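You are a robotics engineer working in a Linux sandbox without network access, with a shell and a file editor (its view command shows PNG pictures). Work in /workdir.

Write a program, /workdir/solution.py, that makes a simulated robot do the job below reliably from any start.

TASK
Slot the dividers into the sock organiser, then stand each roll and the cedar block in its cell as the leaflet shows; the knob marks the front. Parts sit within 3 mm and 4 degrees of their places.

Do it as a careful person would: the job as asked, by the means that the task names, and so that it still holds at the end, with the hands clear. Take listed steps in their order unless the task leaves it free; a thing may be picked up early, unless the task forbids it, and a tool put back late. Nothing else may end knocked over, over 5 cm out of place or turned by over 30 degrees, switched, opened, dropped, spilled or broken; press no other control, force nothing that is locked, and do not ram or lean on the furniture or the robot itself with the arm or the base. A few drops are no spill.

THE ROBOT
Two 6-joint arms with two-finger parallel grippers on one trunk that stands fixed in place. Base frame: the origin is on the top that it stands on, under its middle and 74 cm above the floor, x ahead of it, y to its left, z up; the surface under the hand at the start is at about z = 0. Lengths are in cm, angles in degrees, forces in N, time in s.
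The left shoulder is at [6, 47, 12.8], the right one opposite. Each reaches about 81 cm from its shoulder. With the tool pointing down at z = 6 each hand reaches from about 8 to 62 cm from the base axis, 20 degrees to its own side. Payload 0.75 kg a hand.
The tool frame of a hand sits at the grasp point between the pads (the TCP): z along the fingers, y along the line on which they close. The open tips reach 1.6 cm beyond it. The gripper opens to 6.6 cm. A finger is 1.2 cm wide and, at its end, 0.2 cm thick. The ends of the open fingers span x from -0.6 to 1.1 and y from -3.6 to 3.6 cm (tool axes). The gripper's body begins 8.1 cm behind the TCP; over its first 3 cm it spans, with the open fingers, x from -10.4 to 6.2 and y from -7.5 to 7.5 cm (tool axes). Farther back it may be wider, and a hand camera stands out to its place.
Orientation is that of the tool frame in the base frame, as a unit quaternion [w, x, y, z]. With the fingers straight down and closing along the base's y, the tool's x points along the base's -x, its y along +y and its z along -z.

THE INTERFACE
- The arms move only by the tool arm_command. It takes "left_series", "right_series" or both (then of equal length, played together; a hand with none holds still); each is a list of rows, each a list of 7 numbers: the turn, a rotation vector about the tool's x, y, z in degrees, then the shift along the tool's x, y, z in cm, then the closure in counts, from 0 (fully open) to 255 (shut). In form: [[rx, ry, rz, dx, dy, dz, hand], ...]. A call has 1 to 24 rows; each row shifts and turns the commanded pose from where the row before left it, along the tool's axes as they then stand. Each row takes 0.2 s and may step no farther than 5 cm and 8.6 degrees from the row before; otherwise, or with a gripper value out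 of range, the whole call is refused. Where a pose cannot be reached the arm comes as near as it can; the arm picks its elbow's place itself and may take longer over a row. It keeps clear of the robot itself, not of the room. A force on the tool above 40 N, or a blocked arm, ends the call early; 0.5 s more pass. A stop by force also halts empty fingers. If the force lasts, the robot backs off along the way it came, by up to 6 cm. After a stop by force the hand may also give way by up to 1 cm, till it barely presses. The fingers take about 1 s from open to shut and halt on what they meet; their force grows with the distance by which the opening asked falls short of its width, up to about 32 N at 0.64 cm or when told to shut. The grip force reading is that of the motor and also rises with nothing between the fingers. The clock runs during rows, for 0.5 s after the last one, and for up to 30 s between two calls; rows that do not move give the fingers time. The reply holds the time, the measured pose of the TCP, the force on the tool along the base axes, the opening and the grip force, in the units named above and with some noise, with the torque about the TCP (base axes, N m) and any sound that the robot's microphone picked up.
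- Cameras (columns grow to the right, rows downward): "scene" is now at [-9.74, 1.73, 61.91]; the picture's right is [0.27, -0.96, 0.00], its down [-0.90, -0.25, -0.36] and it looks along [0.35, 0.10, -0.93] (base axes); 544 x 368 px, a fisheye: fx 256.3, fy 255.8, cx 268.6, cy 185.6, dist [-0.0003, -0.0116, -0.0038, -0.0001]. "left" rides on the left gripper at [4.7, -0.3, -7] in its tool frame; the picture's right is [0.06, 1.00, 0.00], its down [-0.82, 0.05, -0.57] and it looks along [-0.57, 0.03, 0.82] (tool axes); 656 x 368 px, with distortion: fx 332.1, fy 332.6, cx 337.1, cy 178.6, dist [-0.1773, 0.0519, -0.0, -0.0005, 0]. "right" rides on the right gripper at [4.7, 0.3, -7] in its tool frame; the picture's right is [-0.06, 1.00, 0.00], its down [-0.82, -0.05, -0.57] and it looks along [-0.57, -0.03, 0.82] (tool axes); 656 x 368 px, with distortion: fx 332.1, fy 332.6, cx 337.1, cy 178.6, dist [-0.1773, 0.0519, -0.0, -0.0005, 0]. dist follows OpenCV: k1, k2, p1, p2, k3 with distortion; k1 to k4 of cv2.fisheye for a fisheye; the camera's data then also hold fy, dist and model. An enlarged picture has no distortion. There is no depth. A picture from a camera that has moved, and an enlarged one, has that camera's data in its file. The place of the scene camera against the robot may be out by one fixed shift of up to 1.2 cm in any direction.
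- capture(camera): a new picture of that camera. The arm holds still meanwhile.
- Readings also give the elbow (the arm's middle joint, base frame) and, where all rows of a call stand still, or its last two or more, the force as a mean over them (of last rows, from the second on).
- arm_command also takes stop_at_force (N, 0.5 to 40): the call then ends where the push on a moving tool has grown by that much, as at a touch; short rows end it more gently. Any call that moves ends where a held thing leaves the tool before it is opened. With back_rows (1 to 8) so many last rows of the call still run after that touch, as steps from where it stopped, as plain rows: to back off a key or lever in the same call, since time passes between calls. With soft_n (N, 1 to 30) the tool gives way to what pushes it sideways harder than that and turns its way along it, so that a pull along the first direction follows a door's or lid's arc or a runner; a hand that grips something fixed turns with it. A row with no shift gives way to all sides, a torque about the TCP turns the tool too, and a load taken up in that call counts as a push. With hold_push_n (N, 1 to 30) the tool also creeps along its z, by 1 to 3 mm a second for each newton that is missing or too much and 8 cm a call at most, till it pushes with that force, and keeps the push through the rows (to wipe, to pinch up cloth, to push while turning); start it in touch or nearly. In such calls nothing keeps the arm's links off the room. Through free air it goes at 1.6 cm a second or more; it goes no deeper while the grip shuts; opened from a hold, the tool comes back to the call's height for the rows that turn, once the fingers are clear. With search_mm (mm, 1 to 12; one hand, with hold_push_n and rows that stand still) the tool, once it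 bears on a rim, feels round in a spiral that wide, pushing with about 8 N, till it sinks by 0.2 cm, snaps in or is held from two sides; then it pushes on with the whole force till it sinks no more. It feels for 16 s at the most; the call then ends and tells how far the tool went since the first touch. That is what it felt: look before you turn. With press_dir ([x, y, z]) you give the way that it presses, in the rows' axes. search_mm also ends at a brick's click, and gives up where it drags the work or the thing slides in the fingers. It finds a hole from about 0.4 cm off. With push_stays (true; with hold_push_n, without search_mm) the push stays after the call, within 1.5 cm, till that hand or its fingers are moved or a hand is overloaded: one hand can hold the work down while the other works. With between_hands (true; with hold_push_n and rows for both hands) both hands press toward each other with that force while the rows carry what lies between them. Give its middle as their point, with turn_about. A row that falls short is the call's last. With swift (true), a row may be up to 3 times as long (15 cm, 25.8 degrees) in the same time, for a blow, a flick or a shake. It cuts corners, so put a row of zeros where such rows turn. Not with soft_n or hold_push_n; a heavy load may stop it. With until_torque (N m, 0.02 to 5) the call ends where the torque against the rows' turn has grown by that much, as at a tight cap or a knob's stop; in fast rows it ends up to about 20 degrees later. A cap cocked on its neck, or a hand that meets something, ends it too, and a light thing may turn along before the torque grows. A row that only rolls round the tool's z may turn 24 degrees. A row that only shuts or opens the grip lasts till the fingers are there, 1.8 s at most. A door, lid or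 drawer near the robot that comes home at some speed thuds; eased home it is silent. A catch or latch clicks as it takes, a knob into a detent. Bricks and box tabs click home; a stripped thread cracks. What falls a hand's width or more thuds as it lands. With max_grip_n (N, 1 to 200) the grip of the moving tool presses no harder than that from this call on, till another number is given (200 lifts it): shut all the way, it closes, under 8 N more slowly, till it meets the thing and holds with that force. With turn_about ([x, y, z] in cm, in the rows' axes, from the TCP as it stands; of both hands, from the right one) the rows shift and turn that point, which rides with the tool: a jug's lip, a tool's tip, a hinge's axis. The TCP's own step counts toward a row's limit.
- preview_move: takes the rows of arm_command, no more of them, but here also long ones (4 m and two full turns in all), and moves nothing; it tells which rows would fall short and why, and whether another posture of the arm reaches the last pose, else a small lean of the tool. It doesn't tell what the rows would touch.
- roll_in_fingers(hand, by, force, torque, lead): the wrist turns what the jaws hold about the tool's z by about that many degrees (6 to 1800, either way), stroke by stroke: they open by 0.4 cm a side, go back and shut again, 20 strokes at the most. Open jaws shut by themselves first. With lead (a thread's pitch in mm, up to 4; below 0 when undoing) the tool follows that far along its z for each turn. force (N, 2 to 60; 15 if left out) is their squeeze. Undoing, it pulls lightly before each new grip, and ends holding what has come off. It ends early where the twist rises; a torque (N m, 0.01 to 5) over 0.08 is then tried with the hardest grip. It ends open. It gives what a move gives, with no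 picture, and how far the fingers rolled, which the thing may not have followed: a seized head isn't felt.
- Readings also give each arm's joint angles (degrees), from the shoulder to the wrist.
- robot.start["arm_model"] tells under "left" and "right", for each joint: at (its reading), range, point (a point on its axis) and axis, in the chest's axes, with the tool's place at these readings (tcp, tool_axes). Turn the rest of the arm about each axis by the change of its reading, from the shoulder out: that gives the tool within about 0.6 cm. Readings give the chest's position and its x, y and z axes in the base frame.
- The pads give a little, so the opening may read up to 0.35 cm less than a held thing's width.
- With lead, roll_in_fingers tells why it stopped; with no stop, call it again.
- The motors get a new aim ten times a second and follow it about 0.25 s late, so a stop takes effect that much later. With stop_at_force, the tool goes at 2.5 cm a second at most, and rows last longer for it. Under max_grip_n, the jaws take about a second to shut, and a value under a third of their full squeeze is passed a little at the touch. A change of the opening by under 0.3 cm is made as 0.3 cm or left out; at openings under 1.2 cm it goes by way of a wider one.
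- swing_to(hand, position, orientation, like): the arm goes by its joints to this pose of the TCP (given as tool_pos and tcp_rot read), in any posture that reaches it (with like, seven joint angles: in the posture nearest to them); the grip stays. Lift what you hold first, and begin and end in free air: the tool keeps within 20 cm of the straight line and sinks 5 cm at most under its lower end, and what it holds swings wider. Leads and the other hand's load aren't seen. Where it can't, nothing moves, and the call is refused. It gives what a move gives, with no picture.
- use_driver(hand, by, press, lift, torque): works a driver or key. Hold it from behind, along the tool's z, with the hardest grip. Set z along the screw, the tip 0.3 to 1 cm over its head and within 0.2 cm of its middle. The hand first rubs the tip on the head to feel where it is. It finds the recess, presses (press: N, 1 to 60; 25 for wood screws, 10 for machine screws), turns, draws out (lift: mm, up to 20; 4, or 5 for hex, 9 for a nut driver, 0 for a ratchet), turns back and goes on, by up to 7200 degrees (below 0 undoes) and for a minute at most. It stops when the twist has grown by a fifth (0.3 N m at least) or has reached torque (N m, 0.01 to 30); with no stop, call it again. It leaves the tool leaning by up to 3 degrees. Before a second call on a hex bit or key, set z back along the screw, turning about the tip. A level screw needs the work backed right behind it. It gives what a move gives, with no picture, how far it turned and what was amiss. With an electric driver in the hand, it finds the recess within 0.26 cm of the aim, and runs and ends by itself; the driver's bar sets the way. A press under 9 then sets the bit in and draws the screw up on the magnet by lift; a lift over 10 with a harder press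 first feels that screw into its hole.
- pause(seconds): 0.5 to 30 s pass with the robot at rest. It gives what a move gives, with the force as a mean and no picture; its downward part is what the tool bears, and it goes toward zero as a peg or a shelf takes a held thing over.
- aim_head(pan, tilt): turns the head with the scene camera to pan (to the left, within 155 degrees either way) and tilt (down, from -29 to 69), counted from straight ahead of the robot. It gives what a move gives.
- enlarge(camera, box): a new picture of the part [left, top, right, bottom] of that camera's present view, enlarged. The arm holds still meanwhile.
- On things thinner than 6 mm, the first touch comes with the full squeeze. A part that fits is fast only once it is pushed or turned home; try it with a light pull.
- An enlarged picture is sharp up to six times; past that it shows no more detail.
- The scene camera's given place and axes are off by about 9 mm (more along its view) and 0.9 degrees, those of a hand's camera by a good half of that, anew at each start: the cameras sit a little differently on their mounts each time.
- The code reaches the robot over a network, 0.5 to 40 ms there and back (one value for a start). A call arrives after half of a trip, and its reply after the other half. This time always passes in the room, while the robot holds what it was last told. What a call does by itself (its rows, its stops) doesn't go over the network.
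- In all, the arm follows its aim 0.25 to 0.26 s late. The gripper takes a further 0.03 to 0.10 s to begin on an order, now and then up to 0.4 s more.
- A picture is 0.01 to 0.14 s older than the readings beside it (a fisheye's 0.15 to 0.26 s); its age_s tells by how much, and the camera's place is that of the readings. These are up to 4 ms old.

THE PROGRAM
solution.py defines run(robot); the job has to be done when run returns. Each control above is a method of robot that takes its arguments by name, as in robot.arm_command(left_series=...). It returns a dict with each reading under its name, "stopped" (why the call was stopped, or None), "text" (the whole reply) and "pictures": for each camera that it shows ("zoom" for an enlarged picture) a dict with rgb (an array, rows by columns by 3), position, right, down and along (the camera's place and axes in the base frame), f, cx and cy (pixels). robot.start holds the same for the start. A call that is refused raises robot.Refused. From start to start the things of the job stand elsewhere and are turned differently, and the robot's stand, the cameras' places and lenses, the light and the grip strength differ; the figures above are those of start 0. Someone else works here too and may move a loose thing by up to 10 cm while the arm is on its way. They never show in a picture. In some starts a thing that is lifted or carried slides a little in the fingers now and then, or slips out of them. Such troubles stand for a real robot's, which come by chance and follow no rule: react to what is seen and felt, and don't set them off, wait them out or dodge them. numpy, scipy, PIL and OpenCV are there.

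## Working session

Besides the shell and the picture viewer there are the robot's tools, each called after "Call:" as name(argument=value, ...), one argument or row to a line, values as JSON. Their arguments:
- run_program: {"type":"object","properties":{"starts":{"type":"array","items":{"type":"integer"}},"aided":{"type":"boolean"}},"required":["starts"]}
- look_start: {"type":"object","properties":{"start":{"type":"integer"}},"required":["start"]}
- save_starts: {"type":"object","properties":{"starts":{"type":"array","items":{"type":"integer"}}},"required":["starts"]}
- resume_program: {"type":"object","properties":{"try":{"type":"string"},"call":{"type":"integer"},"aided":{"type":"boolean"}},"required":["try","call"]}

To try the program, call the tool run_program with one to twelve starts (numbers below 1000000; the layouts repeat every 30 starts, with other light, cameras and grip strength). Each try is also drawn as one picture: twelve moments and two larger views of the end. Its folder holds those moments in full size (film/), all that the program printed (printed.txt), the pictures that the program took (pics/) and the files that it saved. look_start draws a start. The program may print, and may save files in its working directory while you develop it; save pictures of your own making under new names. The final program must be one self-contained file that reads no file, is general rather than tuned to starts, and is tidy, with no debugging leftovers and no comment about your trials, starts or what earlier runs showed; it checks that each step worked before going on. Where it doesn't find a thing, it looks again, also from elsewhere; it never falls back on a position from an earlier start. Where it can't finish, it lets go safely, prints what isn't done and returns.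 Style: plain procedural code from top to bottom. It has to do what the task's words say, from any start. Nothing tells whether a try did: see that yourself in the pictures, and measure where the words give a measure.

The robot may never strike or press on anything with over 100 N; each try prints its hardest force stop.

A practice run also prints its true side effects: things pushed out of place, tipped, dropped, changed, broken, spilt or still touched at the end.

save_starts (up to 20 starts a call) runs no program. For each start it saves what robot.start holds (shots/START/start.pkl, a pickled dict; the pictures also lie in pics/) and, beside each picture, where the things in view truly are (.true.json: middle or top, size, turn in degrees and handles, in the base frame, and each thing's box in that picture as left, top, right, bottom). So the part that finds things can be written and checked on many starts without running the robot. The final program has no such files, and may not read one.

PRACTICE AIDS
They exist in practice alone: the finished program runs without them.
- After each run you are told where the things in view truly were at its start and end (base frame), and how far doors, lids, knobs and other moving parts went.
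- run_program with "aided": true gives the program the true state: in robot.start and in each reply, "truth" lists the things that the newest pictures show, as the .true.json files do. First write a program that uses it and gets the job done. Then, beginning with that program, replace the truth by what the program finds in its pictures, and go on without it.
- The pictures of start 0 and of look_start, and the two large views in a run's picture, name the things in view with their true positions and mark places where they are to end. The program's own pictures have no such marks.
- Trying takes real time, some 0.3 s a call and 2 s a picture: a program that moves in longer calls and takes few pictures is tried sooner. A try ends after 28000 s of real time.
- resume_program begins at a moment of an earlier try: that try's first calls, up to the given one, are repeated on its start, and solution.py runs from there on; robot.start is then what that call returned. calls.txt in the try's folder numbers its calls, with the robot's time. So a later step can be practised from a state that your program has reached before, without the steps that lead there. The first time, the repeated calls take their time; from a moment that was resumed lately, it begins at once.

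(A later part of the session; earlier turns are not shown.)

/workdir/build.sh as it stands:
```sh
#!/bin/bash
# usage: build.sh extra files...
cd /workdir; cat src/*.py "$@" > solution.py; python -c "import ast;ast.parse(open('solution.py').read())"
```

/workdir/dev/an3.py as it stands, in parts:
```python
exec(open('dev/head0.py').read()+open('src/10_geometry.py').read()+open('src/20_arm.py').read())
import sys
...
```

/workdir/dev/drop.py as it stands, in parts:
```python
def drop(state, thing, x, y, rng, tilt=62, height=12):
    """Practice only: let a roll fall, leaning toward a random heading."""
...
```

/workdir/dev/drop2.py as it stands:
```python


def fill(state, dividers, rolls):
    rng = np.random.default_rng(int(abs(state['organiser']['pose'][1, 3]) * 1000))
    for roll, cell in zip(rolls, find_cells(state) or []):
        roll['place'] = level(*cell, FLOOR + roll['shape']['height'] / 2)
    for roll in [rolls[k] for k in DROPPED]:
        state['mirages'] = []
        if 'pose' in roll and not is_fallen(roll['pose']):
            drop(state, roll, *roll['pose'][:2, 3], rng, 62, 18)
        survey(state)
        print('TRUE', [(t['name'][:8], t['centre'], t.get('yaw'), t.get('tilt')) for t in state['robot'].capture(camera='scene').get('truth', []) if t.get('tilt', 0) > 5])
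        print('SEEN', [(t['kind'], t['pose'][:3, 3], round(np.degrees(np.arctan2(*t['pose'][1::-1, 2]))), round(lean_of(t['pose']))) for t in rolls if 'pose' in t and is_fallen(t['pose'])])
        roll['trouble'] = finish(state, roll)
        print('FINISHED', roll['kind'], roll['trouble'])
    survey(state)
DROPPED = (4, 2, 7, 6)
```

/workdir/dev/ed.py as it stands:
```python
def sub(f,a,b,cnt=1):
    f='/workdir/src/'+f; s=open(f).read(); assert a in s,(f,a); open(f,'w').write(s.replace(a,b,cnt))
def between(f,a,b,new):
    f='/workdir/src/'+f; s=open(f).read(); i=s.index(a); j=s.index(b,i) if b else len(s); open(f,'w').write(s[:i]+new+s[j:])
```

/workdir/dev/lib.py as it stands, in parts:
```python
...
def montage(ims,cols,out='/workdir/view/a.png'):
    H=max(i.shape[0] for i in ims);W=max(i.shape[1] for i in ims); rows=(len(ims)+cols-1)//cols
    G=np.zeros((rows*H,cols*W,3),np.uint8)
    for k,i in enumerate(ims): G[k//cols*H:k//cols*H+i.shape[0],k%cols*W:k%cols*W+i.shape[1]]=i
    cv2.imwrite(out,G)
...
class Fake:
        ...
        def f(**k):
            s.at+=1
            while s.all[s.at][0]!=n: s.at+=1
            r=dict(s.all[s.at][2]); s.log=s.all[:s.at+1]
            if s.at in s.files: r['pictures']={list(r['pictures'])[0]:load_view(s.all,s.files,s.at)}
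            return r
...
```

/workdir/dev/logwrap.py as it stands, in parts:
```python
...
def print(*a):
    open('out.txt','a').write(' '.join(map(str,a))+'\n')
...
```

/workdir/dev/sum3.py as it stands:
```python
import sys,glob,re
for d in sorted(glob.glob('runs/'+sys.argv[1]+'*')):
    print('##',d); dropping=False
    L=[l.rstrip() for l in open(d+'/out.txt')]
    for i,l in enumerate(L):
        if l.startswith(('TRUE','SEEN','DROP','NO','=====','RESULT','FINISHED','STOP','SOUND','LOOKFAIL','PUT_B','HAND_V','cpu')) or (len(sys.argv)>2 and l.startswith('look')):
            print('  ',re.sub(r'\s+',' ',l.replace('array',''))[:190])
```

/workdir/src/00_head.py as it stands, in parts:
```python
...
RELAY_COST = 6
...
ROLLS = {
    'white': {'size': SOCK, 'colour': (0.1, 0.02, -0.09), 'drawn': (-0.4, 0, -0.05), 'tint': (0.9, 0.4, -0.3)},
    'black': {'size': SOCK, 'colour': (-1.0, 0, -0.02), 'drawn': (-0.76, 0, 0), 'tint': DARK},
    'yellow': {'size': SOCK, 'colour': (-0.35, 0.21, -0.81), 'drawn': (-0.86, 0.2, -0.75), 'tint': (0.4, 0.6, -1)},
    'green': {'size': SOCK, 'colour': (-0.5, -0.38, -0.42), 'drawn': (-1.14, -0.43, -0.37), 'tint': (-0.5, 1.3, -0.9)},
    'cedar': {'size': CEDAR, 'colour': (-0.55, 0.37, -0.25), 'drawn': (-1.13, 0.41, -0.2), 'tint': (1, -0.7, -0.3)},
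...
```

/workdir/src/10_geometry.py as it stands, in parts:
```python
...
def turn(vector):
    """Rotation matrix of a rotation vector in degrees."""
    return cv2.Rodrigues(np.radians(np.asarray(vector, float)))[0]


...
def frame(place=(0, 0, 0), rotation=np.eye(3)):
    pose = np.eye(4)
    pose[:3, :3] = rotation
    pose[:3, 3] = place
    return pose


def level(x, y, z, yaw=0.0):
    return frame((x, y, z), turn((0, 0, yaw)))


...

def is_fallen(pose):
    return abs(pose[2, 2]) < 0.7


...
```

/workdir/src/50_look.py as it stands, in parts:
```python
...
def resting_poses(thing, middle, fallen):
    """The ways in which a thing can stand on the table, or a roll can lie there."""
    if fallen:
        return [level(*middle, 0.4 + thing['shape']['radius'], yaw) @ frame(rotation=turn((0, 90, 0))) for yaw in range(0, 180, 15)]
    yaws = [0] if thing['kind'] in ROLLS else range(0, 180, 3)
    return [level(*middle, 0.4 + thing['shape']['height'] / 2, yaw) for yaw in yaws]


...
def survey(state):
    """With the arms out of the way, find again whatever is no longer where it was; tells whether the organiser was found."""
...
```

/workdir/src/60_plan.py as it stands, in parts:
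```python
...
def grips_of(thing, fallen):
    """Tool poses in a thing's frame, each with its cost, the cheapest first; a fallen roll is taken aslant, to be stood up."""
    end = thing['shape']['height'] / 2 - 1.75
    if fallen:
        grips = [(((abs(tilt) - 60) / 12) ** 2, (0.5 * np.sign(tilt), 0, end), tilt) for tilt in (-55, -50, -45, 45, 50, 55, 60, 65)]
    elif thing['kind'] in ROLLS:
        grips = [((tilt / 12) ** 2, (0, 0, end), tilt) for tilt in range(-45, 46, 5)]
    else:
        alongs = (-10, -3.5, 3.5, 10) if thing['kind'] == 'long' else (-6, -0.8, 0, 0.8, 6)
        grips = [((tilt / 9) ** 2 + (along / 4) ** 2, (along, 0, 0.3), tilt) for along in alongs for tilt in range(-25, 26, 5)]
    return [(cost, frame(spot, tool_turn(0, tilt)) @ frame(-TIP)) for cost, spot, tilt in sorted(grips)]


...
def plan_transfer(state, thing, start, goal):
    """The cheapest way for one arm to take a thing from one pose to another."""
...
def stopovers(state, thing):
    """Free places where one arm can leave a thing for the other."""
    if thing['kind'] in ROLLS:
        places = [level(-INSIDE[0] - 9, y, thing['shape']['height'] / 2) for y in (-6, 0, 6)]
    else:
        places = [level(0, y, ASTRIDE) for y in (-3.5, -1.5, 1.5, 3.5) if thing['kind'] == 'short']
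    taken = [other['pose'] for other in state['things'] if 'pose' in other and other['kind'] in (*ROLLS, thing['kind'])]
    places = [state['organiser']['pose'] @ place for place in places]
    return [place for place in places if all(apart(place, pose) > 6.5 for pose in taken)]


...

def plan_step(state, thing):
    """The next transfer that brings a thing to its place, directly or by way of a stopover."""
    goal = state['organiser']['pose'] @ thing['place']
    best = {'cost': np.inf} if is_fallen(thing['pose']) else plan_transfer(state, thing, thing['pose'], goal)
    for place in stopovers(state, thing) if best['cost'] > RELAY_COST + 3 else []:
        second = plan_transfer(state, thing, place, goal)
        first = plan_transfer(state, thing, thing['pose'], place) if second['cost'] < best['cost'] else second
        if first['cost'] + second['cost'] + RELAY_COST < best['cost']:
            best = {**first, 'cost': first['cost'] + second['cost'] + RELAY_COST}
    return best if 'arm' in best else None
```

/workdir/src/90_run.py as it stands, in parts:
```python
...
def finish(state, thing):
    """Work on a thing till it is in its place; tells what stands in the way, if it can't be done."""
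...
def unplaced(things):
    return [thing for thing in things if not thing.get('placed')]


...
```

View /workdir/runs/038_start13/film.png

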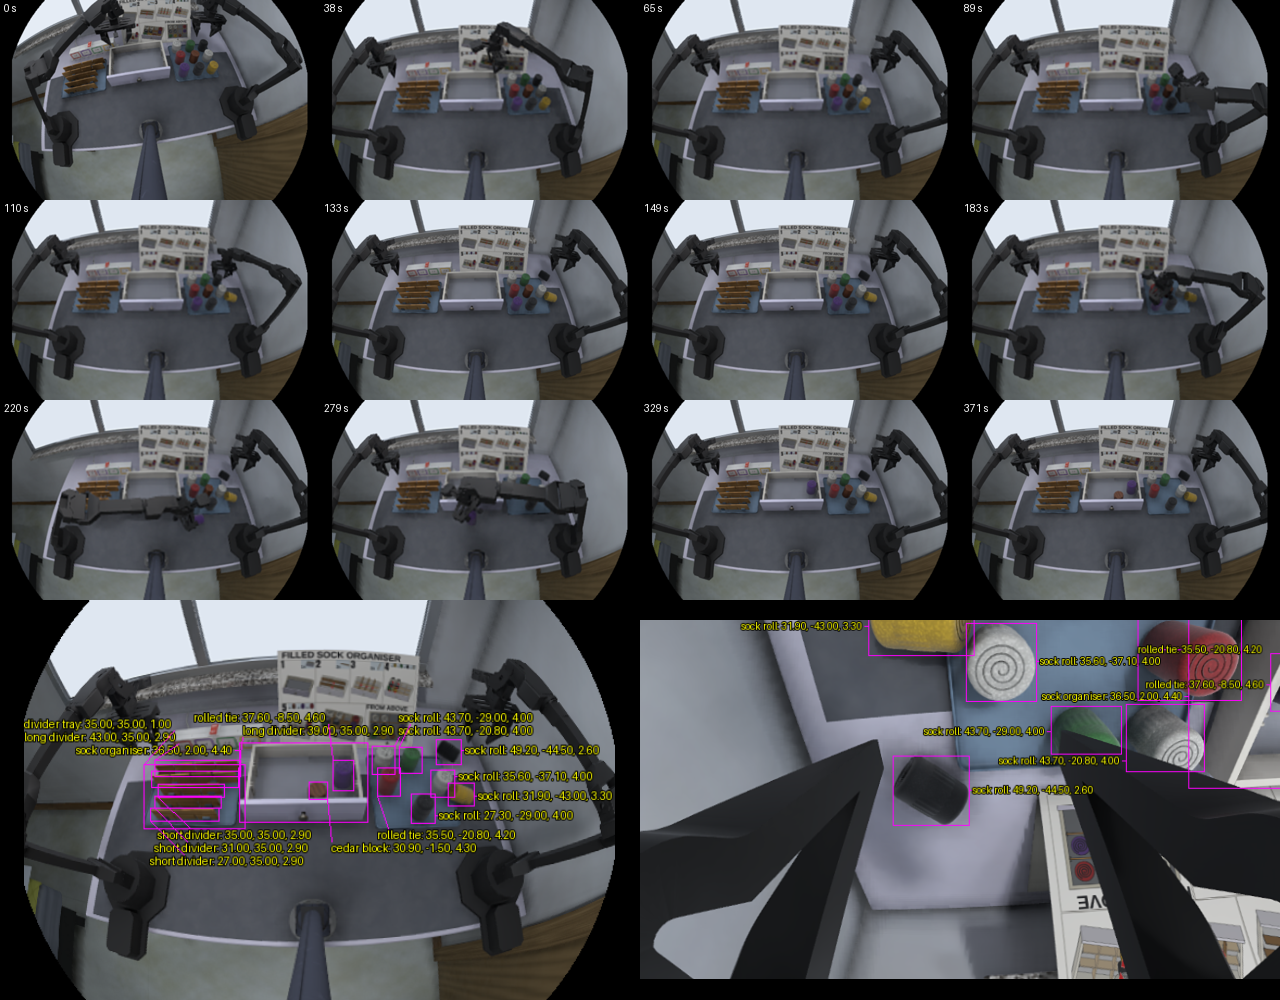

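```bash
cd /workdir && python3 - <<'EOF'
exec(open('dev/ed.py').read())
sub('10_geometry.py','''def is_fallen(pose):
''','''def on_side(x, y, z, yaw):
    return frame((x, y, z), turn((0, 0, yaw)) @ turn((0, 90, 0)))


def is_fallen(pose):
''')
sub('50_look.py',"[level(*middle, 0.4 + thing['shape']['radius'], yaw) @ frame(rotation=turn((0, 90, 0))) for yaw in range(0, 180, 15)]","[on_side(*middle, 0.4 + thing['shape']['radius'], yaw) for yaw in range(0, 180, 15)]")
sub('60_plan.py',"""        grips = [(((abs(tilt) - 60) / 12) ** 2, (0.5 * np.sign(tilt), 0, end), tilt) for tilt in (-55, -50, -45, 45, 50, 55, 60, 65)]
""","""        grips = [(((tilt - 60) / 12) ** 2, (0.5 * side, 0, end), tilt * side)
                 for tilt in (45, 50, 55, 60, 65, 75, 90) for side in (1, -1)]
""")
sub('60_plan.py',"""    taken = [other['pose'] for other in state['things'] if 'pose' in other and other['kind'] in (*ROLLS, thing['kind'])]
""","""    taken = [other['pose'] for other in state['things'] if 'pose' in other and other['kind'] in (*ROLLS, thing['kind'])
             and not (other is thing and is_fallen(thing['pose']))]
""")
between('60_plan.py','def plan_step(',None,'''def plan_step(state, thing):
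    """The next transfer that brings a thing to its place, directly or by way of a stopover.

    A fallen roll is stood up at a stopover; if it lies too awkwardly for that, it is first laid down there.
    """
    start, goal = thing['pose'], state['organiser']['pose'] @ thing['place']
    best = {'cost': np.inf} if is_fallen(start) else plan_transfer(state, thing, start, goal)
    for place in stopovers(state, thing) if best['cost'] > RELAY_COST + 3 else []:
        second = plan_transfer(state, thing, place, goal)
        first = plan_transfer(state, thing, start, place) if second['cost'] < best['cost'] else second
        if first['cost'] + second['cost'] + RELAY_COST < best['cost']:
            best = {**first, 'cost': first['cost'] + second['cost'] + RELAY_COST}
    for place in stopovers(state, thing) if is_fallen(start) else []:
        if 'arm' not in best:
            best = plan_transfer(state, thing, start, on_side(*place[:2, 3], thing['shape']['radius'], 30))
    return best if 'arm' in best else None


''')
EOF
python3 - <<'EOF'
exec(open('dev/lib.py').read())
st,arm,thing,sp=pickle.load(open('runs/038_start13/look0127.pkl','rb')); print(thing['pose'][:3,2], arm['angles'])
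st,arm,thing,sp=pickle.load(open('runs/038_start13/look0150.pkl','rb')); print(arm['angles'])
d='runs/038_start13/'
montage([cv2.imread(d+f) for f in ('fit0127_0.jpg','fit0127_1.jpg','fit0150_0.jpg','fit0150_1.jpg','fit0157_0.jpg','fit0164_0.jpg') if os.path.exists(d+f)],3)
print(sorted(f[-13:] for f in glob.glob(d+'fit01[2-6]*')))
EOF
```

```text
Traceback (most recent call last):
  File "<stdin>", line 2, in <module>
FileNotFoundError: [Errno 2] No such file or directory: 'runs/038_start13/look0127.pkl'
```

View /workdir/view/a.png

```text
The path /workdir/view/a.png does not exist. Please provide a valid path.
```

```bash
cd /workdir && python3 - <<'EOF'
exec(open('dev/lib.py').read())
st,arm,thing,sp=pickle.load(open('runs/038_start13/look0125.pkl','rb')); print(thing['pose'][:3,2], arm['angles'])
st,arm,thing,sp=pickle.load(open('runs/038_start13/look0148.pkl','rb')); print(arm['angles'])
d='runs/038_start13/'
montage([cv2.resize(cv2.imread(d+f),None,fx=.75,fy=.75) for f in ('fit0127_0.jpg','fit0150_0.jpg','fit0164_0.jpg','fit0127_1.jpg','fit0150_1.jpg','fit0157_0.jpg') if os.path.exists(d+f)],3)
EOF
```

```text
[-0.21  0.98 -0.  ] [77.7  41.93 62.9   3.9  39.99 -1.9 ]
[ 87.87  12.52 123.98 -87.7   35.3  -60.5 ]
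```

View /workdir/view/a.png

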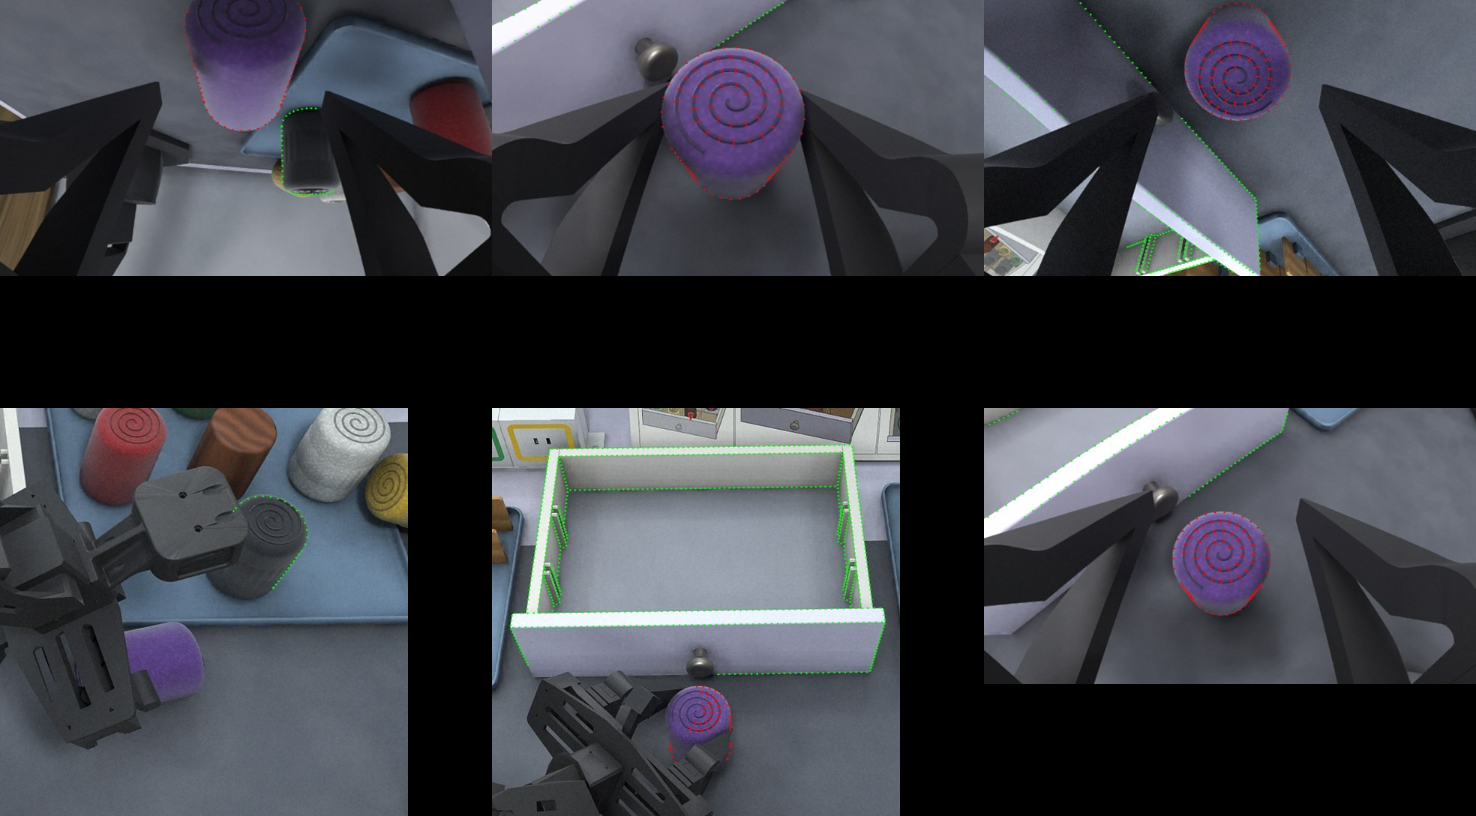

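```bash
cd /workdir && python3 - <<'EOF'
s=open('dev/drop2.py').read()
s=s.replace("for roll in [rolls[k] for k in DROPPED]:","order = sorted(rolls, key=lambda r: r['pose'][0, 3] + rng.uniform(0, 10))[:5]\n    for roll in order:")
s=s.replace("drop(state, roll, *roll['pose'][:2, 3], rng, 62, 18)","drop(state, roll, *(roll['pose'][:2, 3] * (1, 0.85) - (3, 0)), rng, 65, 13)")
s=s.replace("    survey(state)\nDROPPED = (4, 2, 7, 6)\n","""    survey(state)
    for roll in unplaced(order): print('FINISHED later', roll['kind'], finish(state, roll))
    survey(state)
""")
open('dev/drop2.py','w').write(s)
EOF
./build.sh dev/logwrap.py dev/hooks.py dev/drop.py dev/drop2.py
```

```text
(no output)
```

Call:
run_program(
  starts=[0,5,22],
  aided=true,
)

```text
start 0: the program ran to its end; ended at 1274 s after 875 calls; force stops 1, the hardest at 40 N; side effects: none; picture: runs/039_start0/film.png
truly, at the start (base frame, cm): sock organiser middle [31.5, 2.0, 4.4], turned -90.0 degrees; long divider middle [37.8, 33.8, 2.9], turned -90.0 degrees; long divider middle [33.8, 33.8, 2.9], turned -90.0 degrees; short divider middle [29.8, 33.8, 2.9], turned -90.0 degrees; short divider middle [25.8, 33.9, 2.9], turned -90.0 degrees; short divider middle [21.8, 33.9, 2.9], turned -90.0 degrees; sock roll middle [30.5, -37.2, 4.0], turned -90.0 degrees; sock roll middle [38.7, -20.8, 4.0], turned -90.0 degrees; sock roll middle [22.3, -29.0, 4.0], turned -90.0 degrees; sock roll middle [38.7, -37.2, 4.0], turned -90.0 degrees; sock roll middle [38.7, -29.0, 4.0], turned -90.0 degrees; sock roll middle [22.3, -37.2, 4.0], turned -90.0 degrees; rolled tie middle [30.5, -20.8, 4.2], turned -90.0 degrees; rolled tie middle [22.3, -20.8, 4.2], turned -90.0 degrees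; cedar block middle [30.5, -29.0, 3.9], turned -90.0 degrees; sock tray middle [30.5, -29.0, 0.6], turned -90.0 degrees
truly, at the end (base frame, cm): sock organiser middle [31.5, 2.0, 4.4], turned -90.0 degrees; long divider middle [37.8, 33.8, 2.9], turned -90.0 degrees; long divider middle [33.8, 33.8, 2.9], turned -90.0 degrees; short divider middle [29.8, 33.8, 2.9], turned -90.0 degrees; short divider middle [25.8, 33.9, 2.9], turned -90.0 degrees; short divider middle [21.8, 33.9, 2.9], turned -90.0 degrees; sock roll middle [30.5, -37.2, 4.0], turned -90.0 degrees; sock roll middle [39.1, -20.7, 4.0], turned -90.0 degrees; sock roll middle [-6.2, -30.7, 2.6], turned -168.0 degrees; sock roll middle [38.7, -37.2, 4.0], turned -90.0 degrees; sock roll middle [38.7, -29.0, 4.0], turned -90.0 degrees; sock roll middle [26.1, 5.4, 4.4], turned 22.0 degrees; rolled tie middle [39.4, -8.6, 4.6], turned 117.0 degrees; rolled tie middle [19.5, -15.1, 3.3], turned 69.0 degrees; cedar block middle [26.1, -1.5, 4.3], turned 53.0 degrees; divider tray middle [29.8, 33.8, 1.0], turned -90.0 degrees
truly, parts that move: socket bar switch turns from -6 (shut) to 6 (open) degrees: -6 at the start, -6 to -6 on the way, -6 at the end

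start 5: the program ran to its end; ended at 785 s after 527 calls; force stops 0; side effects: none; picture: runs/039_start5/film.png
truly, at the start (base frame, cm): sock organiser middle [36.5, 2.0, 4.4], turned -90.0 degrees; long divider middle [43.0, 35.0, 2.9], turned -90.0 degrees; long divider middle [39.0, 35.0, 2.9], turned -90.0 degrees; short divider middle [35.0, 35.0, 2.9], turned -90.0 degrees; short divider middle [31.0, 35.0, 2.9], turned -90.0 degrees; short divider middle [27.0, 35.0, 2.9], turned -90.0 degrees; sock roll middle [35.5, -37.2, 4.0], turned -90.0 degrees; sock roll middle [43.7, -20.8, 4.0], turned -90.0 degrees; sock roll middle [27.3, -29.0, 4.0], turned -90.0 degrees; sock roll middle [43.7, -37.2, 4.0], turned -90.0 degrees; sock roll middle [43.7, -29.0, 4.0], turned -90.0 degrees; sock roll middle [27.3, -37.2, 4.0], turned -90.0 degrees; rolled tie middle [35.5, -20.8, 4.2], turned -90.0 degrees; rolled tie middle [27.3, -20.8, 4.2], turned -90.0 degrees; cedar block middle [35.5, -29.0, 3.9], turned -90.0 degrees; sock tray middle [35.5, -29.0, 0.6], turned -90.0 degrees
truly, at the end (base frame, cm): sock organiser middle [36.5, 2.0, 4.4], turned -90.0 degrees; long divider middle [43.0, 35.0, 2.9], turned -90.0 degrees; long divider middle [39.0, 35.0, 2.9], turned -90.0 degrees; short divider middle [35.0, 35.0, 2.9], turned -90.0 degrees; short divider middle [31.0, 35.0, 2.9], turned -90.0 degrees; short divider middle [27.0, 35.0, 2.9], turned -90.0 degrees; sock roll middle [44.5, 5.4, 4.4], turned 16.0 degrees; sock roll middle [43.7, -20.8, 4.0], turned -90.0 degrees; sock roll middle [37.7, 12.6, 4.4], turned 64.0 degrees; sock roll middle [43.7, -37.2, 4.0], turned -90.0 degrees; sock roll middle [43.7, -29.0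, 4.0], turned -90.0 degrees; sock roll middle [31.0, 5.5, 4.4], turned 127.0 degrees; rolled tie middle [27.9, -15.8, 3.6], turned -90.0 degrees; rolled tie middle [37.6, -8.4, 4.6], turned 179.0 degrees; cedar block middle [36.2, -28.5, 3.9], turned -88.0 degrees; divider tray middle [35.0, 35.0, 1.0], turned -90.0 degrees
truly, parts that move: socket bar switch turns from -6 (shut) to 6 (open) degrees: -6 at the start, -6 to -6 on the way, -6 at the end

start 22: the program ran to its end; ended at 1210 s after 921 calls; force stops 0; side effects: none; picture: runs/039_start22/film.png
truly, at the start (base frame, cm): sock organiser middle [36.5, 2.0, 4.4], turned -90.0 degrees; long divider middle [44.6, 33.9, 2.9], turned -90.0 degrees; long divider middle [40.6, 33.9, 2.9], turned -90.0 degrees; short divider middle [36.6, 33.9, 2.9], turned -90.0 degrees; short divider middle [32.6, 33.9, 2.9], turned -90.0 degrees; short divider middle [28.6, 34.0, 2.9], turned -90.0 degrees; sock roll middle [35.5, -37.2, 4.0], turned -90.0 degrees; sock roll middle [43.7, -20.8, 4.0], turned -90.0 degrees; sock roll middle [27.3, -29.0, 4.0], turned -90.0 degrees; sock roll middle [43.7, -37.2, 4.0], turned -90.0 degrees; sock roll middle [43.7, -29.0, 4.0], turned -90.0 degrees; sock roll middle [27.3, -37.2, 4.0], turned -90.0 degrees; rolled tie middle [35.5, -20.8, 4.2], turned -90.0 degrees; rolled tie middle [27.3, -20.8, 4.2], turned -90.0 degrees; cedar block middle [35.5, -29.0, 3.9], turned -90.0 degrees; sock tray middle [35.5, -29.0, 0.6], turned -90.0 degrees
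truly, at the end (base frame, cm): sock organiser middle [36.6, 2.0, 4.4], turned -90.0 degrees; long divider middle [44.6, 33.9, 2.9], turned -90.0 degrees; long divider middle [40.6, 33.9, 2.9], turned -90.0 degrees; short divider middle [36.6, 33.9, 2.9], turned -90.0 degrees; short divider middle [32.6, 33.9, 2.9], turned -90.0 degrees; short divider middle [28.6, 34.0, 2.9], turned -90.0 degrees; sock roll middle [44.6, 12.7, 4.4], turned 120.0 degrees; sock roll middle [44.1, -20.6, 4.0], turned -90.0 degrees; sock roll middle [37.7, 12.5, 4.4], turned 4.0 degrees; sock roll middle [43.8, -37.0, 4.0], turned -90.0 degrees; sock roll middle [43.9, -28.8, 4.0], turned -90.0 degrees; sock roll middle [31.3, 5.5, 4.4], turned 176.0 degrees; rolled tie middle [44.3, -8.4, 4.6], turned 110.0 degrees; rolled tie middle [37.8, -8.5, 4.6], turned -147.0 degrees; cedar block middle [35.7, -28.7, 3.9], turned -90.0 degrees; divider tray middle [36.6, 33.9, 1.0], turned -90.0 degrees
truly, parts that move: socket bar switch turns from -6 (shut) to 6 (open) degrees: -6 at the start, -6 to -6 on the way, -6 at the end
```

```bash
cd /workdir && python3 dev/sum3.py 039 | cut -c1-150
```

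```text
## runs/039_start0
   DROP 38 black 18.992977879409437 -24.66111539966241 269.8411289221503 12.35539675120906 None
   TRUE [('sock rol', [-6.2, -30.7, 2.6], -168.0, 90)]
   SEEN []
   ===== 52 black r c6.0 al0.0 ti15 yaw90>76 [ 34. -33.]>[32. 6.]
   LOOKFAIL 57 black est [ 1.09 -35.17 4. ] lean 0.0 err [3.27 4.03 0. ] tilt 0 sup 0.11
   RESULT 57 it was not where it had been None no pose
   ===== 65 black r c5.7 al0.0 ti15 yaw90>76 [ 34. -33.]>[32. 6.]
   LOOKFAIL 70 black est [ 1.03 -35.17 4. ] lean 0.0 err [3.2 4.03 0. ] tilt 0 sup 0.11
   RESULT 70 it was not where it had been None no pose
   HAND_VIEW 78
   HAND_VIEW 81
   HAND_VIEW 86
   FINISHED black it was not found
   DROP 100 purple 18.963499880450172 -17.73746143714852 143.61301718988955 7.985857671172521 None
   TRUE [('sock rol', [-6.2, -30.7, 2.6], -168.0, 90), ('rolled t', [19.5, -15.1, 3.3], 69.0, 107)]
   SEEN []
   HAND_VIEW 114
   HAND_VIEW 117
   HAND_VIEW 122
   ===== 125 purple l c8.7 al-0.5 ti-60 yaw-145>106 [ 19. -15.]>[13. 2.]
   LOOKFAIL 130 purple est [-13.35 -16.97 2.84] lean 92.3 err [-0.17 0.13 -0.46] tilt 107 sup 0.14
   RESULT 130 it was not where it had been None no pose
   HAND_VIEW 138
   HAND_VIEW 141
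   HAND_VIEW 146
   FINISHED purple it was not found
   DROP 161 yellow 19.230748650733975 -31.659571806913952 292.3208177314351 12.579355728996163 None
   TRUE [('sock rol', [-6.2, -30.7, 2.6], -168.0, 90), ('sock rol', [13.5, -29.7, 2.6], -103.0, 90), ('rolled t', [19.5, -15.1, 3.3], 69.0, 107)]
   SEEN [('yellow', ([ 13.17, -29.74, 2.91]), -10, 86), ('purple', ([ 19.18, -15.22, 2.87]), 138, 95)]
   ===== 174 yellow r c12.1 al-0.5 ti-60 yaw95>-119 [ 13. -30.]>[13. 2.]
   RESULT 205 None False yellow est [-19.37 -0.45 3.6 ] lean 0.4 err [ 0.11 0.15 -0. ] tilt 180
   ===== 205 yellow l c1.4 al0.0 ti0 yaw-74>-14 [13. 1.]>[25. 5.]
   RESULT 238 None False yellow est [-6.81 3.4 4.39] lean 0.2 err [-0.04 0. -0.01] tilt 180
   ===== 238 yellow l c1.8 al0.0 ti-5 yaw-14>-14 [25. 5.]>[25. 5.]
   RESULT 267 None True yellow est [-6.69 3.58 4.38] lean 0.3 err [-0.12 0.18 -0.02] tilt 180
   FINISHED yellow None
   DROP 280 red 27.11287120960137 -17.62543681891003 193.6912587153365 10.681519719527138 None
   TRUE [('sock rol', [-6.2, -30.7, 2.6], -168.0, 90), ('sock rol', [26.1, 5.4, 4.4], 22.0, 180), ('rolled t', [32.9, -21.5, 2.9], -151.0, 90), ('roll
   SEEN [('purple', ([ 19.23, -15.24, 2.82]), 137, 97), ('red', ([ 32.55, -21.42, 2.9 ]), 121, 88)]
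   ===== 294 red r c14.2 al-0.5 ti-65 yaw-59>-104 [ 33. -21.]>[13. -4.]
   RESULT 329 None False red est [-18.98 -6.12 3.79] lean 0.3 err [-0. -0.22 -0.01] tilt 180
   ===== 329 red r c1.0 al0.0 ti0 yaw91>76 [13. -4.]>[39. -8.]
   STOP 342 stopped in row 1 (right hand): the force on the tool passed its limit at 40 N (the readings are from after the stop) (hand on the robot's 
   PUT_BACK 344
   RESULT 346 it slipped out of the fingers None no pose
   ===== 354 red r c1.0 al0.0 ti0 yaw90>76 [13. -4.]>[39. -8.]
   RESULT 384 None True red est [ 6.68 -10.56 4.57] lean 0.2 err [-0.05 0.04 -0.03] tilt 180
   FINISHED red None
   DROP 395 cedar 27.289145784415908 -24.575400666054772 164.63171646794765 10.471189679929164 None
   TRUE [('sock rol', [-6.2, -30.7, 2.6], -168.0, 90), ('sock rol', [26.1, 5.4, 4.4], 22.0, 180), ('rolled t', [39.4, -8.6, 4.6], 117.0, 180), ('rolle
   SEEN [('cedar', ([ 31.3 , -19.97, 2.64]), 33, 91), ('purple', ([ 19.36, -15.33, 2.72]), 136, 107)]
   ===== 409 cedar r c3.3 al-0.5 ti-75 yaw31>-60 [ 31. -20.]>[13. -4.]
   LOOKFAIL 439 cedar est [-19. -6. 2.32] lean 90.0 err [-0.33 0.4 -0.08] tilt 90 sup 0.08
   RESULT 439 it was not where it had been put False cedar est [-19. -6. 2.32] lean 90.0 err [-0.33 0.4 -0.08] tilt 90
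   ===== 447 cedar r c10.8 al-0.5 ti-60 yaw117>-104 [13. -5.]>[13. -4.]
   RESULT 488 None False cedar est [-18.97 -5.91 3.52] lean 0.2 err [ 0.11 -0.01 0.02] tilt 180
   ===== 488 cedar r c1.6 al0.0 ti0 yaw61>16 [13. -4.]>[25. -2.]
   RESULT 527 None False cedar est [-6.38 -3.47 4.3 ] lean 0.1 err [-0.01 0.03 -0. ] tilt 180
   ===== 527 cedar r c2.4 al0.0 ti0 yaw31>16 [26. -2.]>[25. -2.]
   RESULT 565 None False cedar est [-6.35 -3.5 4.3 ] lean 0.1 err [ 0.02 0. -0. ] tilt 180
   ===== 565 cedar r c2.4 al0.0 ti0 yaw31>16 [26. -2.]>[25. -2.]
   RESULT 604 None False cedar est [-6.26 -3.45 4.3 ] lean 0.1 err [-0.08 0.05 -0. ] tilt 180
   ===== 604 cedar r c2.4 al0.0 ti-5 yaw31>16 [26. -2.]>[25. -2.]
   RESULT 642 None False cedar est [-6.38 -3.66 4.29] lean 0.1 err [-0.01 0.04 -0.01] tilt 180
   ===== 642 cedar r c2.4 al0.0 ti0 yaw31>16 [26. -2.]>[25. -2.]
   RESULT 680 None False cedar est [-6.56 -3.68 4.28] lean 0.1 err [-0.38 0.02 -0.02] tilt 180
   ===== 680 cedar r c2.5 al0.0 ti-5 yaw31>16 [25. -2.]>[25. -2.]
   LOOKFAIL 721 cedar est [-6.67 -3.5 4.28] lean 0.0 err [-0.59 0.5 -0.02] tilt 180 sup 0.19
   RESULT 721 it was not where it had been put False cedar est [-6.67 -3.5 4.28] lean 0.0 err [-0.59 0.5 -0.02] tilt 180
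   FINISHED cedar it was not where it had been put
   ===== 735 black l c3.3 al0.5 ti75 yaw-27>-60 [19. 21.]>[13. -4.]
   LOOKFAIL 739 black est [-12.32 18.82 3.03] lean 90.0 err [ -1.45 -13.08 0.13] tilt 0 sup 0.09
   RESULT 739 it was not where it had been None no pose
   HAND_VIEW 746
   HAND_VIEW 749
   HAND_VIEW 754
   ===== 757 black l c8.5 al-0.5 ti-90 yaw103>120 [29. 41.]>[13. -4.]
   LOOKFAIL 761 black est [-2.68 39.39 2.93] lean 93.5 err [0.19 7.59 0.03] tilt 0 sup 0.14
   RESULT 761 it was not where it had been None no pose
   HAND_VIEW 768
   HAND_VIEW 771
   HAND_VIEW 776
   ===== 779 black l c6.3 al0.5 ti75 yaw103>-60 [25. 27.]>[13. -4.]
   LOOKFAIL 784 black est [-7. 25.29 2.86] lean 86.5 err [-0.13 -6.61 -0.04] tilt 0 sup 0.24
   RESULT 784 it was not where it had been None no pose
   ===== 792 black r c3.5 al0.0 ti15 yaw30>46 [ 34. -33.]>[32. 6.]
   LOOKFAIL 796 black est [ 1.03 -35.12 4. ] lean 0.0 err [3.2 4.08 0. ] tilt 0 sup 0.12
   RESULT 796 it was not where it had been None no pose
   HAND_VIEW 803
   HAND_VIEW 806
   HAND_VIEW 811
   FINISHED later black it was not found
   ===== 814 purple r c9.9 al-0.5 ti-60 yaw176>-119 [ 20. -15.]>[13. -4.]
   LOOKFAIL 819 purple est [-12.75 -17.29 2.39] lean 71.5 err [ 0.43 -0.19 -0.91] tilt 107 sup 0.23
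   RESULT 819 it was not where it had been None no pose
   HAND_VIEW 827
   HAND_VIEW 830
   HAND_VIEW 835
   FINISHED later purple it was not found
   ===== 838 cedar r c2.2 al0.0 ti-5 yaw31>16 [26. -2.]>[25. -2.]
   RESULT 868 None True cedar est [-6.54 -3.47 4.28] lean 0.1 err [ 0.03 0.03 -0.02] tilt 180
   FINISHED later cedar None
   cpu 239 wall 833
## runs/039_start22
   DROP 41 black 21.991869092329473 -24.030598473315308 167.6432454395445 7.031467515340044 None
   TRUE [('sock rol', [22.2, -31.2, 3.5], 56.0, 114)]
   SEEN [('black', ([ 19.8 , -30.05, 2.97]), 166, 90)]
   ===== 55 black r c13.6 al-0.5 ti-45 yaw77>-1 [ 20. -30.]>[17. -3.]
   LOOKFAIL 71 black est [-18.96 -6.2 10.7 ] lean 0.9 err [-0.49 0.1 0.5 ] tilt 25 sup 0.25 slid [0. 0. 0.]
   LOOKFAIL 73 black est [-18.96 -6.2 10.7 ] lean 0.9 err [-0.49 0.1 0.5 ] tilt 25 sup 0.27 slid [0. 0. 0.]
   LOOKFAIL 78 black est [-18.95 -6.09 10.85] lean 0.6 err [-0.47 0.11 0.45] tilt 25 sup 0.25 slid [0. 0. 0.]
   LOOKFAIL 80 black est [-18.95 -6.09 10.85] lean 0.6 err [-0.47 0.11 0.45] tilt 25 sup 0.26 slid [0. 0. 0.]
   PUT_BACK 82
   RESULT 94 it did not get over its place False black est [-15.58 -33.06 2.99] lean 90.7 err [-0.21 -0.06 -0.61] tilt 115
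   ===== 102 black r c8.1 al0.5 ti90 yaw-96>30 [ 20. -30.]>[17. -3.]
   LOOKFAIL 116 black est [-19.05 -6.21 10.74] lean 90.6 err [ 0.03 0.19 -0.46] tilt 112 sup 0.16 slid [0. 0. 0.]
   LOOKFAIL 129 black est [-19.19 -5.96 3.79] lean 90.4 err [0.39 0.14 0.09] tilt 113 sup 0.19 slid [0. 0. 0.]
   LOOKFAIL 131 black est [-19.19 -5.96 3.78] lean 90.4 err [0.39 0.14 0.08] tilt 113 sup 0.21 slid [0. 0. 0.]
   PUT_BACK 131
   RESULT 143 it was lost from sight on the way down False black est [-15.18 -32.75 3.02] lean 85.3 err [ 0.4 -0.05 -0.48] tilt 113
   ===== 150 black r c12.2 al-0.5 ti-55 yaw93>-91 [ 20. -30.]>[17. -3.]
   LOOKFAIL 175 black est [-18.86 -6.14 4.82] lean 0.3 err [-0.38 0.86 0.02] tilt 21 sup 0.27 slid [0. 0. 0.]
   LOOKFAIL 177 black est [-18.86 -6.14 4.82] lean 0.3 err [-0.38 0.86 0.12] tilt 21 sup 0.28 slid [0. 0. 0.]
   PUT_BACK 177
   RESULT 190 it was lost from sight on the way down False black est [-15.43 -32.86 2.99] lean 95.7 err [ 0.05 -0.86 -0.51] tilt 113
   ===== 198 black r c12.2 al0.5 ti50 yaw-104>44 [ 20. -29.]>[17. 9.]
   RESULT 236 None False black est [-19.65 4.96 3.6 ] lean 0.0 err [0.92 0.36 0. ] tilt 0
   ===== 236 black l c0.7 al0.0 ti0 yaw-76>-61 [16. 8.]>[36. 13.]
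   RESULT 268 None True black est [-0.07 10.38 4.37] lean 0.1 err [ 0. -0.02 -0.03] tilt 0
   FINISHED black None
   DROP 280 yellow 22.147399965667674 -30.838695369148155 118.54635430491209 11.408899718176293 None
   TRUE [('sock rol', [29.3, -36.9, 3.0], -139.0, 90)]
   SEEN [('yellow', ([ 27.05, -36.26, 2.89]), 130, 90)]
   ===== 292 yellow r c13.9 al-0.5 ti-55 yaw136>-91 [ 27. -36.]>[17. -3.]
   RESULT 323 None False yellow est [-18.83 -6.17 3.6 ] lean 0.3 err [ 0.14 -0.17 -0. ] tilt 180
   ===== 323 yellow l c1.5 al0.0 ti0 yaw-61>-16 [17. -3.]>[29. 6.]
   RESULT 356 None False yellow est [-7. 3.86 4.39] lean 0.2 err [-0.22 -0.04 -0.01] tilt 180
   ===== 356 yellow l c1.8 al0.0 ti-5 yaw-16>-16 [29. 6.]>[29. 6.]
   RESULT 393 None False yellow est [-6.49 3.36 4.4 ] lean 0.1 err [-0.01 -0.04 -0. ] tilt 180
   ===== 393 yellow l c1.7 al0.0 ti-5 yaw-16>-16 [29. 6.]>[29. 6.]
   RESULT 423 None True yellow est [-6.63 3.45 4.4 ] lean 0.1 err [-0.16 -0.05 -0. ] tilt 180
   FINISHED yellow None
   DROP 436 purple 22.597612004214195 -16.39625259841594 132.4560269967486 7.4986294188933265 None
   TRUE [('sock rol', [31.3, 5.5, 4.4], 176.0, 180), ('rolled t', [12.8, -21.1, 2.6], 21.0, 90)]
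   SEEN [('purple', ([ 10.69, -20.16, 2.77]), 110, 90)]
   ===== 450 purple l c7.9 al-0.5 ti-60 yaw21>119 [ 11. -20.]>[17. 3.]
   RESULT 481 None False purple est [-19.02 0.02 3.84] lean 0.0 err [0.05 0.02 0.04] tilt 0
   ===== 481 purple r c0.8 al0.0 ti0 yaw59>44 [17. 3.]>[36. -8.]
   RESULT 516 None True purple est [ -0.02 -10.56 4.57] lean 0.2 err [-0.05 -0.06 -0.03] tilt 0
   FINISHED purple None
   DROP 527 white 30.419228936187054 -30.959931295737693 107.19770689132447 11.938142306632134 None
   TRUE [('sock rol', [37.4, -36.6, 2.9], -153.0, 90), ('sock rol', [31.3, 5.5, 4.4], 176.0, 180)]
   SEEN [('white', ([ 35.08, -36.07, 2.95]), 116, 89)]
   ===== 540 white r c5.7 al-0.5 ti-75 yaw-64>-60 [ 35. -36.]>[17. -3.]
   RESULT 569 None False white est [-18.8 -6.12 2.57] lean 90.1 err [-0.02 0.08 -0.03] tilt 90
   ===== 569 white r c10.7 al-0.5 ti-60 yaw120>-121 [17. -3.]>[17. -3.]
   RESULT 600 None False white est [-18.97 -6.07 3.61] lean 0.5 err [0. 0.13 0.01] tilt 180
   ===== 600 white l c1.8 al0.0 ti0 yaw-91>-76 [17. -3.]>[43. 13.]
   RESULT 633 None True white est [ 6.75 10.6 4.39] lean 0.1 err [-0.07 -0.1 -0.01] tilt 180
   FINISHED white None
   DROP 647 red 30.643711482288197 -16.995043381104164 191.32134690400855 12.218092935805746 None
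   TRUE [('sock rol', [44.6, 12.7, 4.4], 120.0, 180), ('sock rol', [31.3, 5.5, 4.4], 176.0, 180), ('rolled t', [39.0, -21.2, 2.9], -164.0, 90)]
   SEEN [('red', ([ 36.97, -20.8 , 2.72]), 105, 89)]
   ===== 661 red r c10.2 al-0.5 ti-75 yaw-163>-60 [ 37. -21.]>[17. -3.]
   RESULT 693 None False red est [-19.06 -5.9 2.51] lean 90.0 err [ 0.02 -0. 0.01] tilt 90
   ===== 693 red r c10.6 al-0.5 ti-60 yaw120>-121 [17. -3.]>[17. -3.]
   RESULT 723 None False red est [-19.07 -6.05 3.79] lean 0.2 err [ 0.01 -0.15 -0.01] tilt 180
   ===== 723 red r c1.7 al0.0 ti5 yaw59>-1 [17. -3.]>[42. -8.]
   RESULT 754 None False red est [ 6.36 -10.31 4.57] lean 0.3 err [-0.16 0.09 -0.03] tilt 180
   ===== 754 red r c2.3 al0.0 ti10 yaw14>14 [42. -8.]>[42. -8.]
   RESULT 784 None False red est [ 6.13 -10.32 4.58] lean 0.2 err [-0.19 -0.02 -0.02] tilt 180
   ===== 784 red r c2.4 al0.0 ti10 yaw14>14 [42. -8.]>[43. -8.]
   RESULT 816 None False red est [ 6.2 -10.31 4.58] lean 0.2 err [-0.23 -0.01 -0.02] tilt 180
   ===== 816 red r c2.4 al0.0 ti10 yaw14>14 [42. -8.]>[43. -8.]
   RESULT 846 None False red est [ 6.07 -10.27 4.58] lean 0.2 err [-0.26 0.03 -0.02] tilt 180
   ===== 846 red r c2.4 al0.0 ti10 yaw14>14 [42. -8.]>[43. -8.]
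   RESULT 878 None False red est [ 6.06 -10.47 4.58] lean 0.2 err [-0.26 0.03 -0.02] tilt 180
   ===== 878 red r c2.4 al0.0 ti10 yaw14>14 [42. -8.]>[43. -8.]
   RESULT 909 None True red est [ 6.68 -10.53 4.58] lean 0.1 err [ 0.15 -0.13 -0.02] tilt 180
   FINISHED red None
   cpu 169 wall 770
## runs/039_start5
   DROP 39 yellow 23.877816730081978 -30.260335726359624 121.28463708453464 11.309599198502083 None
   TRUE [('sock rol', [29.9, -33.8, 2.9], -86.0, 90)]
   SEEN [('yellow', ([ 29.44, -32.25, 2.89]), 3, 92)]
   ===== 51 yellow None
   RESULT 51 no hand can reach it None yellow est [ -7.78 -35.84 2.89] lean 92.0 err [-0. -0.04 -0.01] tilt 90
   FINISHED yellow no hand can reach it
   DROP 62 purple 23.810494308506232 -16.3288351539032 153.93724254287622 6.541517219265707 None
   TRUE [('sock rol', [29.9, -33.8, 2.9], -86.0, 90), ('rolled t', [13.2, -29.7, 2.6], -129.0, 90)]
   SEEN [('yellow', ([ 29.46, -32.26, 2.87]), 3, 92), ('purple', ([ 12.72, -28.07, 2.85]), 141, 87)]
   ===== 76 purple r c11.1 al0.5 ti50 yaw62>45 [ 13. -28.]>[18. 4.]
   LOOKFAIL 101 purple est [-19.17 0.1 4.98] lean 0.5 err [ 0.2 -0.2 -0.42] tilt 1 sup 0.27 slid [0. 0. 0.]
   RESULT 111 None False purple est [-19.52 -0.34 3.81] lean 0.1 err [-0.14 -0.34 0.01] tilt 0
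   ===== 111 purple r c0.8 al0.0 ti0 yaw75>60 [18. 3.]>[37. -7.]
   RESULT 142 None True purple est [ -0.07 -10.42 4.59] lean 0.1 err [ 0.01 -0.02 -0.01] tilt 0
   FINISHED purple None
   DROP 153 black 23.72832271431674 -23.196364248956346 165.0702070860517 7.0512026465772495 None
   TRUE [('sock rol', [21.7, -29.0, 3.4], -31.0, 110), ('sock rol', [29.9, -33.8, 2.9], -86.0, 90)]
   SEEN [('black', ([ 21.08, -26.94, 2.93]), 168, 90), ('yellow', ([ 29.47, -32.27, 2.85]), 3, 92)]
   ===== 167 black r c11.2 al-0.5 ti-60 yaw77>-120 [ 21. -27.]>[18. -2.]
   LOOKFAIL 184 black est [-18.9 -6.18 10.72] lean 0.9 err [0.17 0.32 0.12] tilt 21 sup 0.27 slid [0. 0. 0.]
   LOOKFAIL 196 black est [-19.09 -5.94 4.77] lean 0.1 err [0.28 0.36 0.17] tilt 18 sup 0.23 slid [0. 0. 0.]
   LOOKFAIL 207 black est [-19. -6. 3.6] lean 0.0 err [1.27 1.5 0. ] tilt 0 sup 0.28
   RESULT 207 it was not where it had been put False black est [-19. -6. 3.6] lean 0.0 err [1.27 1.5 0. ] tilt 0
   ===== 216 black l c1.0 al0.0 ti5 yaw-75>-60 [17. -4.]>[37. 14.]
   RESULT 244 None True black est [-0.04 10.55 4.38] lean 0.1 err [-0.06 -0.05 -0.02] tilt 0
   FINISHED black None
   DROP 256 white 32.23852304048354 -30.26922804735628 117.69136906599104 8.940528186779671 None
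   TRUE [('sock rol', [33.5, -32.8, 3.0], 68.0, 90), ('sock rol', [30.3, -38.9, 3.0], -84.0, 90)]
   SEEN [('white', ([ 33.04, -31.27, 2.89]), 156, 90), ('yellow', ([ 29.9 , -37.32, 2.89]), 5, 93)]
   ===== 269 white r c12.3 al-0.5 ti-60 yaw66>-120 [ 33. -31.]>[18. -2.]
   RESULT 303 None False white est [-19.13 -6.01 3.59] lean 0.2 err [ 0.15 -0.01 -0.01] tilt 0
   ===== 303 white l c2.2 al0.0 ti10 yaw-75>-15 [18. -2.]>[44. 7.]
   RESULT 338 None True white est [6.74 3.42 4.4 ] lean 0.1 err [-0.09 -0.08 0. ] tilt 0
   FINISHED white None
   DROP 351 red 31.975406308718632 -16.298439751023775 262.7682533303952 12.734625669616765 None
   TRUE [('sock rol', [30.3, -38.9, 3.0], -84.0, 90), ('rolled t', [27.9, -15.8, 3.6], -90.0, 90)]
   SEEN [('yellow', ([ 29.89, -37.3 , 2.9 ]), 5, 93), ('red', ([ 27.73, -14.43, 2.99]), 1, 88)]
   ===== 365 red None
   RESULT 365 no hand can reach it None red est [ -9.42 -18.01 2.99] lean 87.8 err [ 0.36 -0.21 -0.61] tilt 90
   FINISHED red no hand can reach it
   ===== 371 yellow r c2.9 al-0.5 ti-75 yaw-76>-60 [ 30. -37.]>[18. -2.]
   RESULT 402 None False yellow est [-19.12 -6.01 2.5 ] lean 89.9 err [ 0.05 -0.01 -0.1 ] tilt 90
   ===== 402 yellow r c10.3 al-0.5 ti-60 yaw120>-120 [18. -2.]>[18. -2.]
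   STOP 411 stopped in row 7 (right hand): the held thing left the tool; the commanded pose is now the measured one
   PUT_BACK 412
   RESULT 414 it slipped out of the fingers None no pose
   ===== 422 yellow r c10.4 al-0.5 ti-60 yaw112>-120 [17. -3.]>[18. -2.]
   RESULT 455 None False yellow est [-19.26 -6.34 3.6 ] lean 0.2 err [0.12 0.06 0. ] tilt 180
   ===== 455 yellow l c1.4 al0.0 ti0 yaw-60>-15 [18. -3.]>[30. 7.]
   RESULT 488 None False yellow est [-6.63 3.65 4.39] lean 0.2 err [ 0.04 0.15 -0.01] tilt 180
   ===== 488 yellow l c1.6 al0.0 ti-5 yaw-15>-15 [30. 7.]>[30. 7.]
   RESULT 520 None True yellow est [-6.78 3.46 4.38] lean 0.2 err [-0.11 -0.04 -0.02] tilt 180
   FINISHED later yellow None
   ===== 520 red None
   RESULT 520 no hand can reach it None red est [ -9.51 -17.97 3.14] lean 87.9 err [ 0.26 -0.17 -0.46] tilt 90
   FINISHED later red no hand can reach it
   cpu 151 wall 533
```

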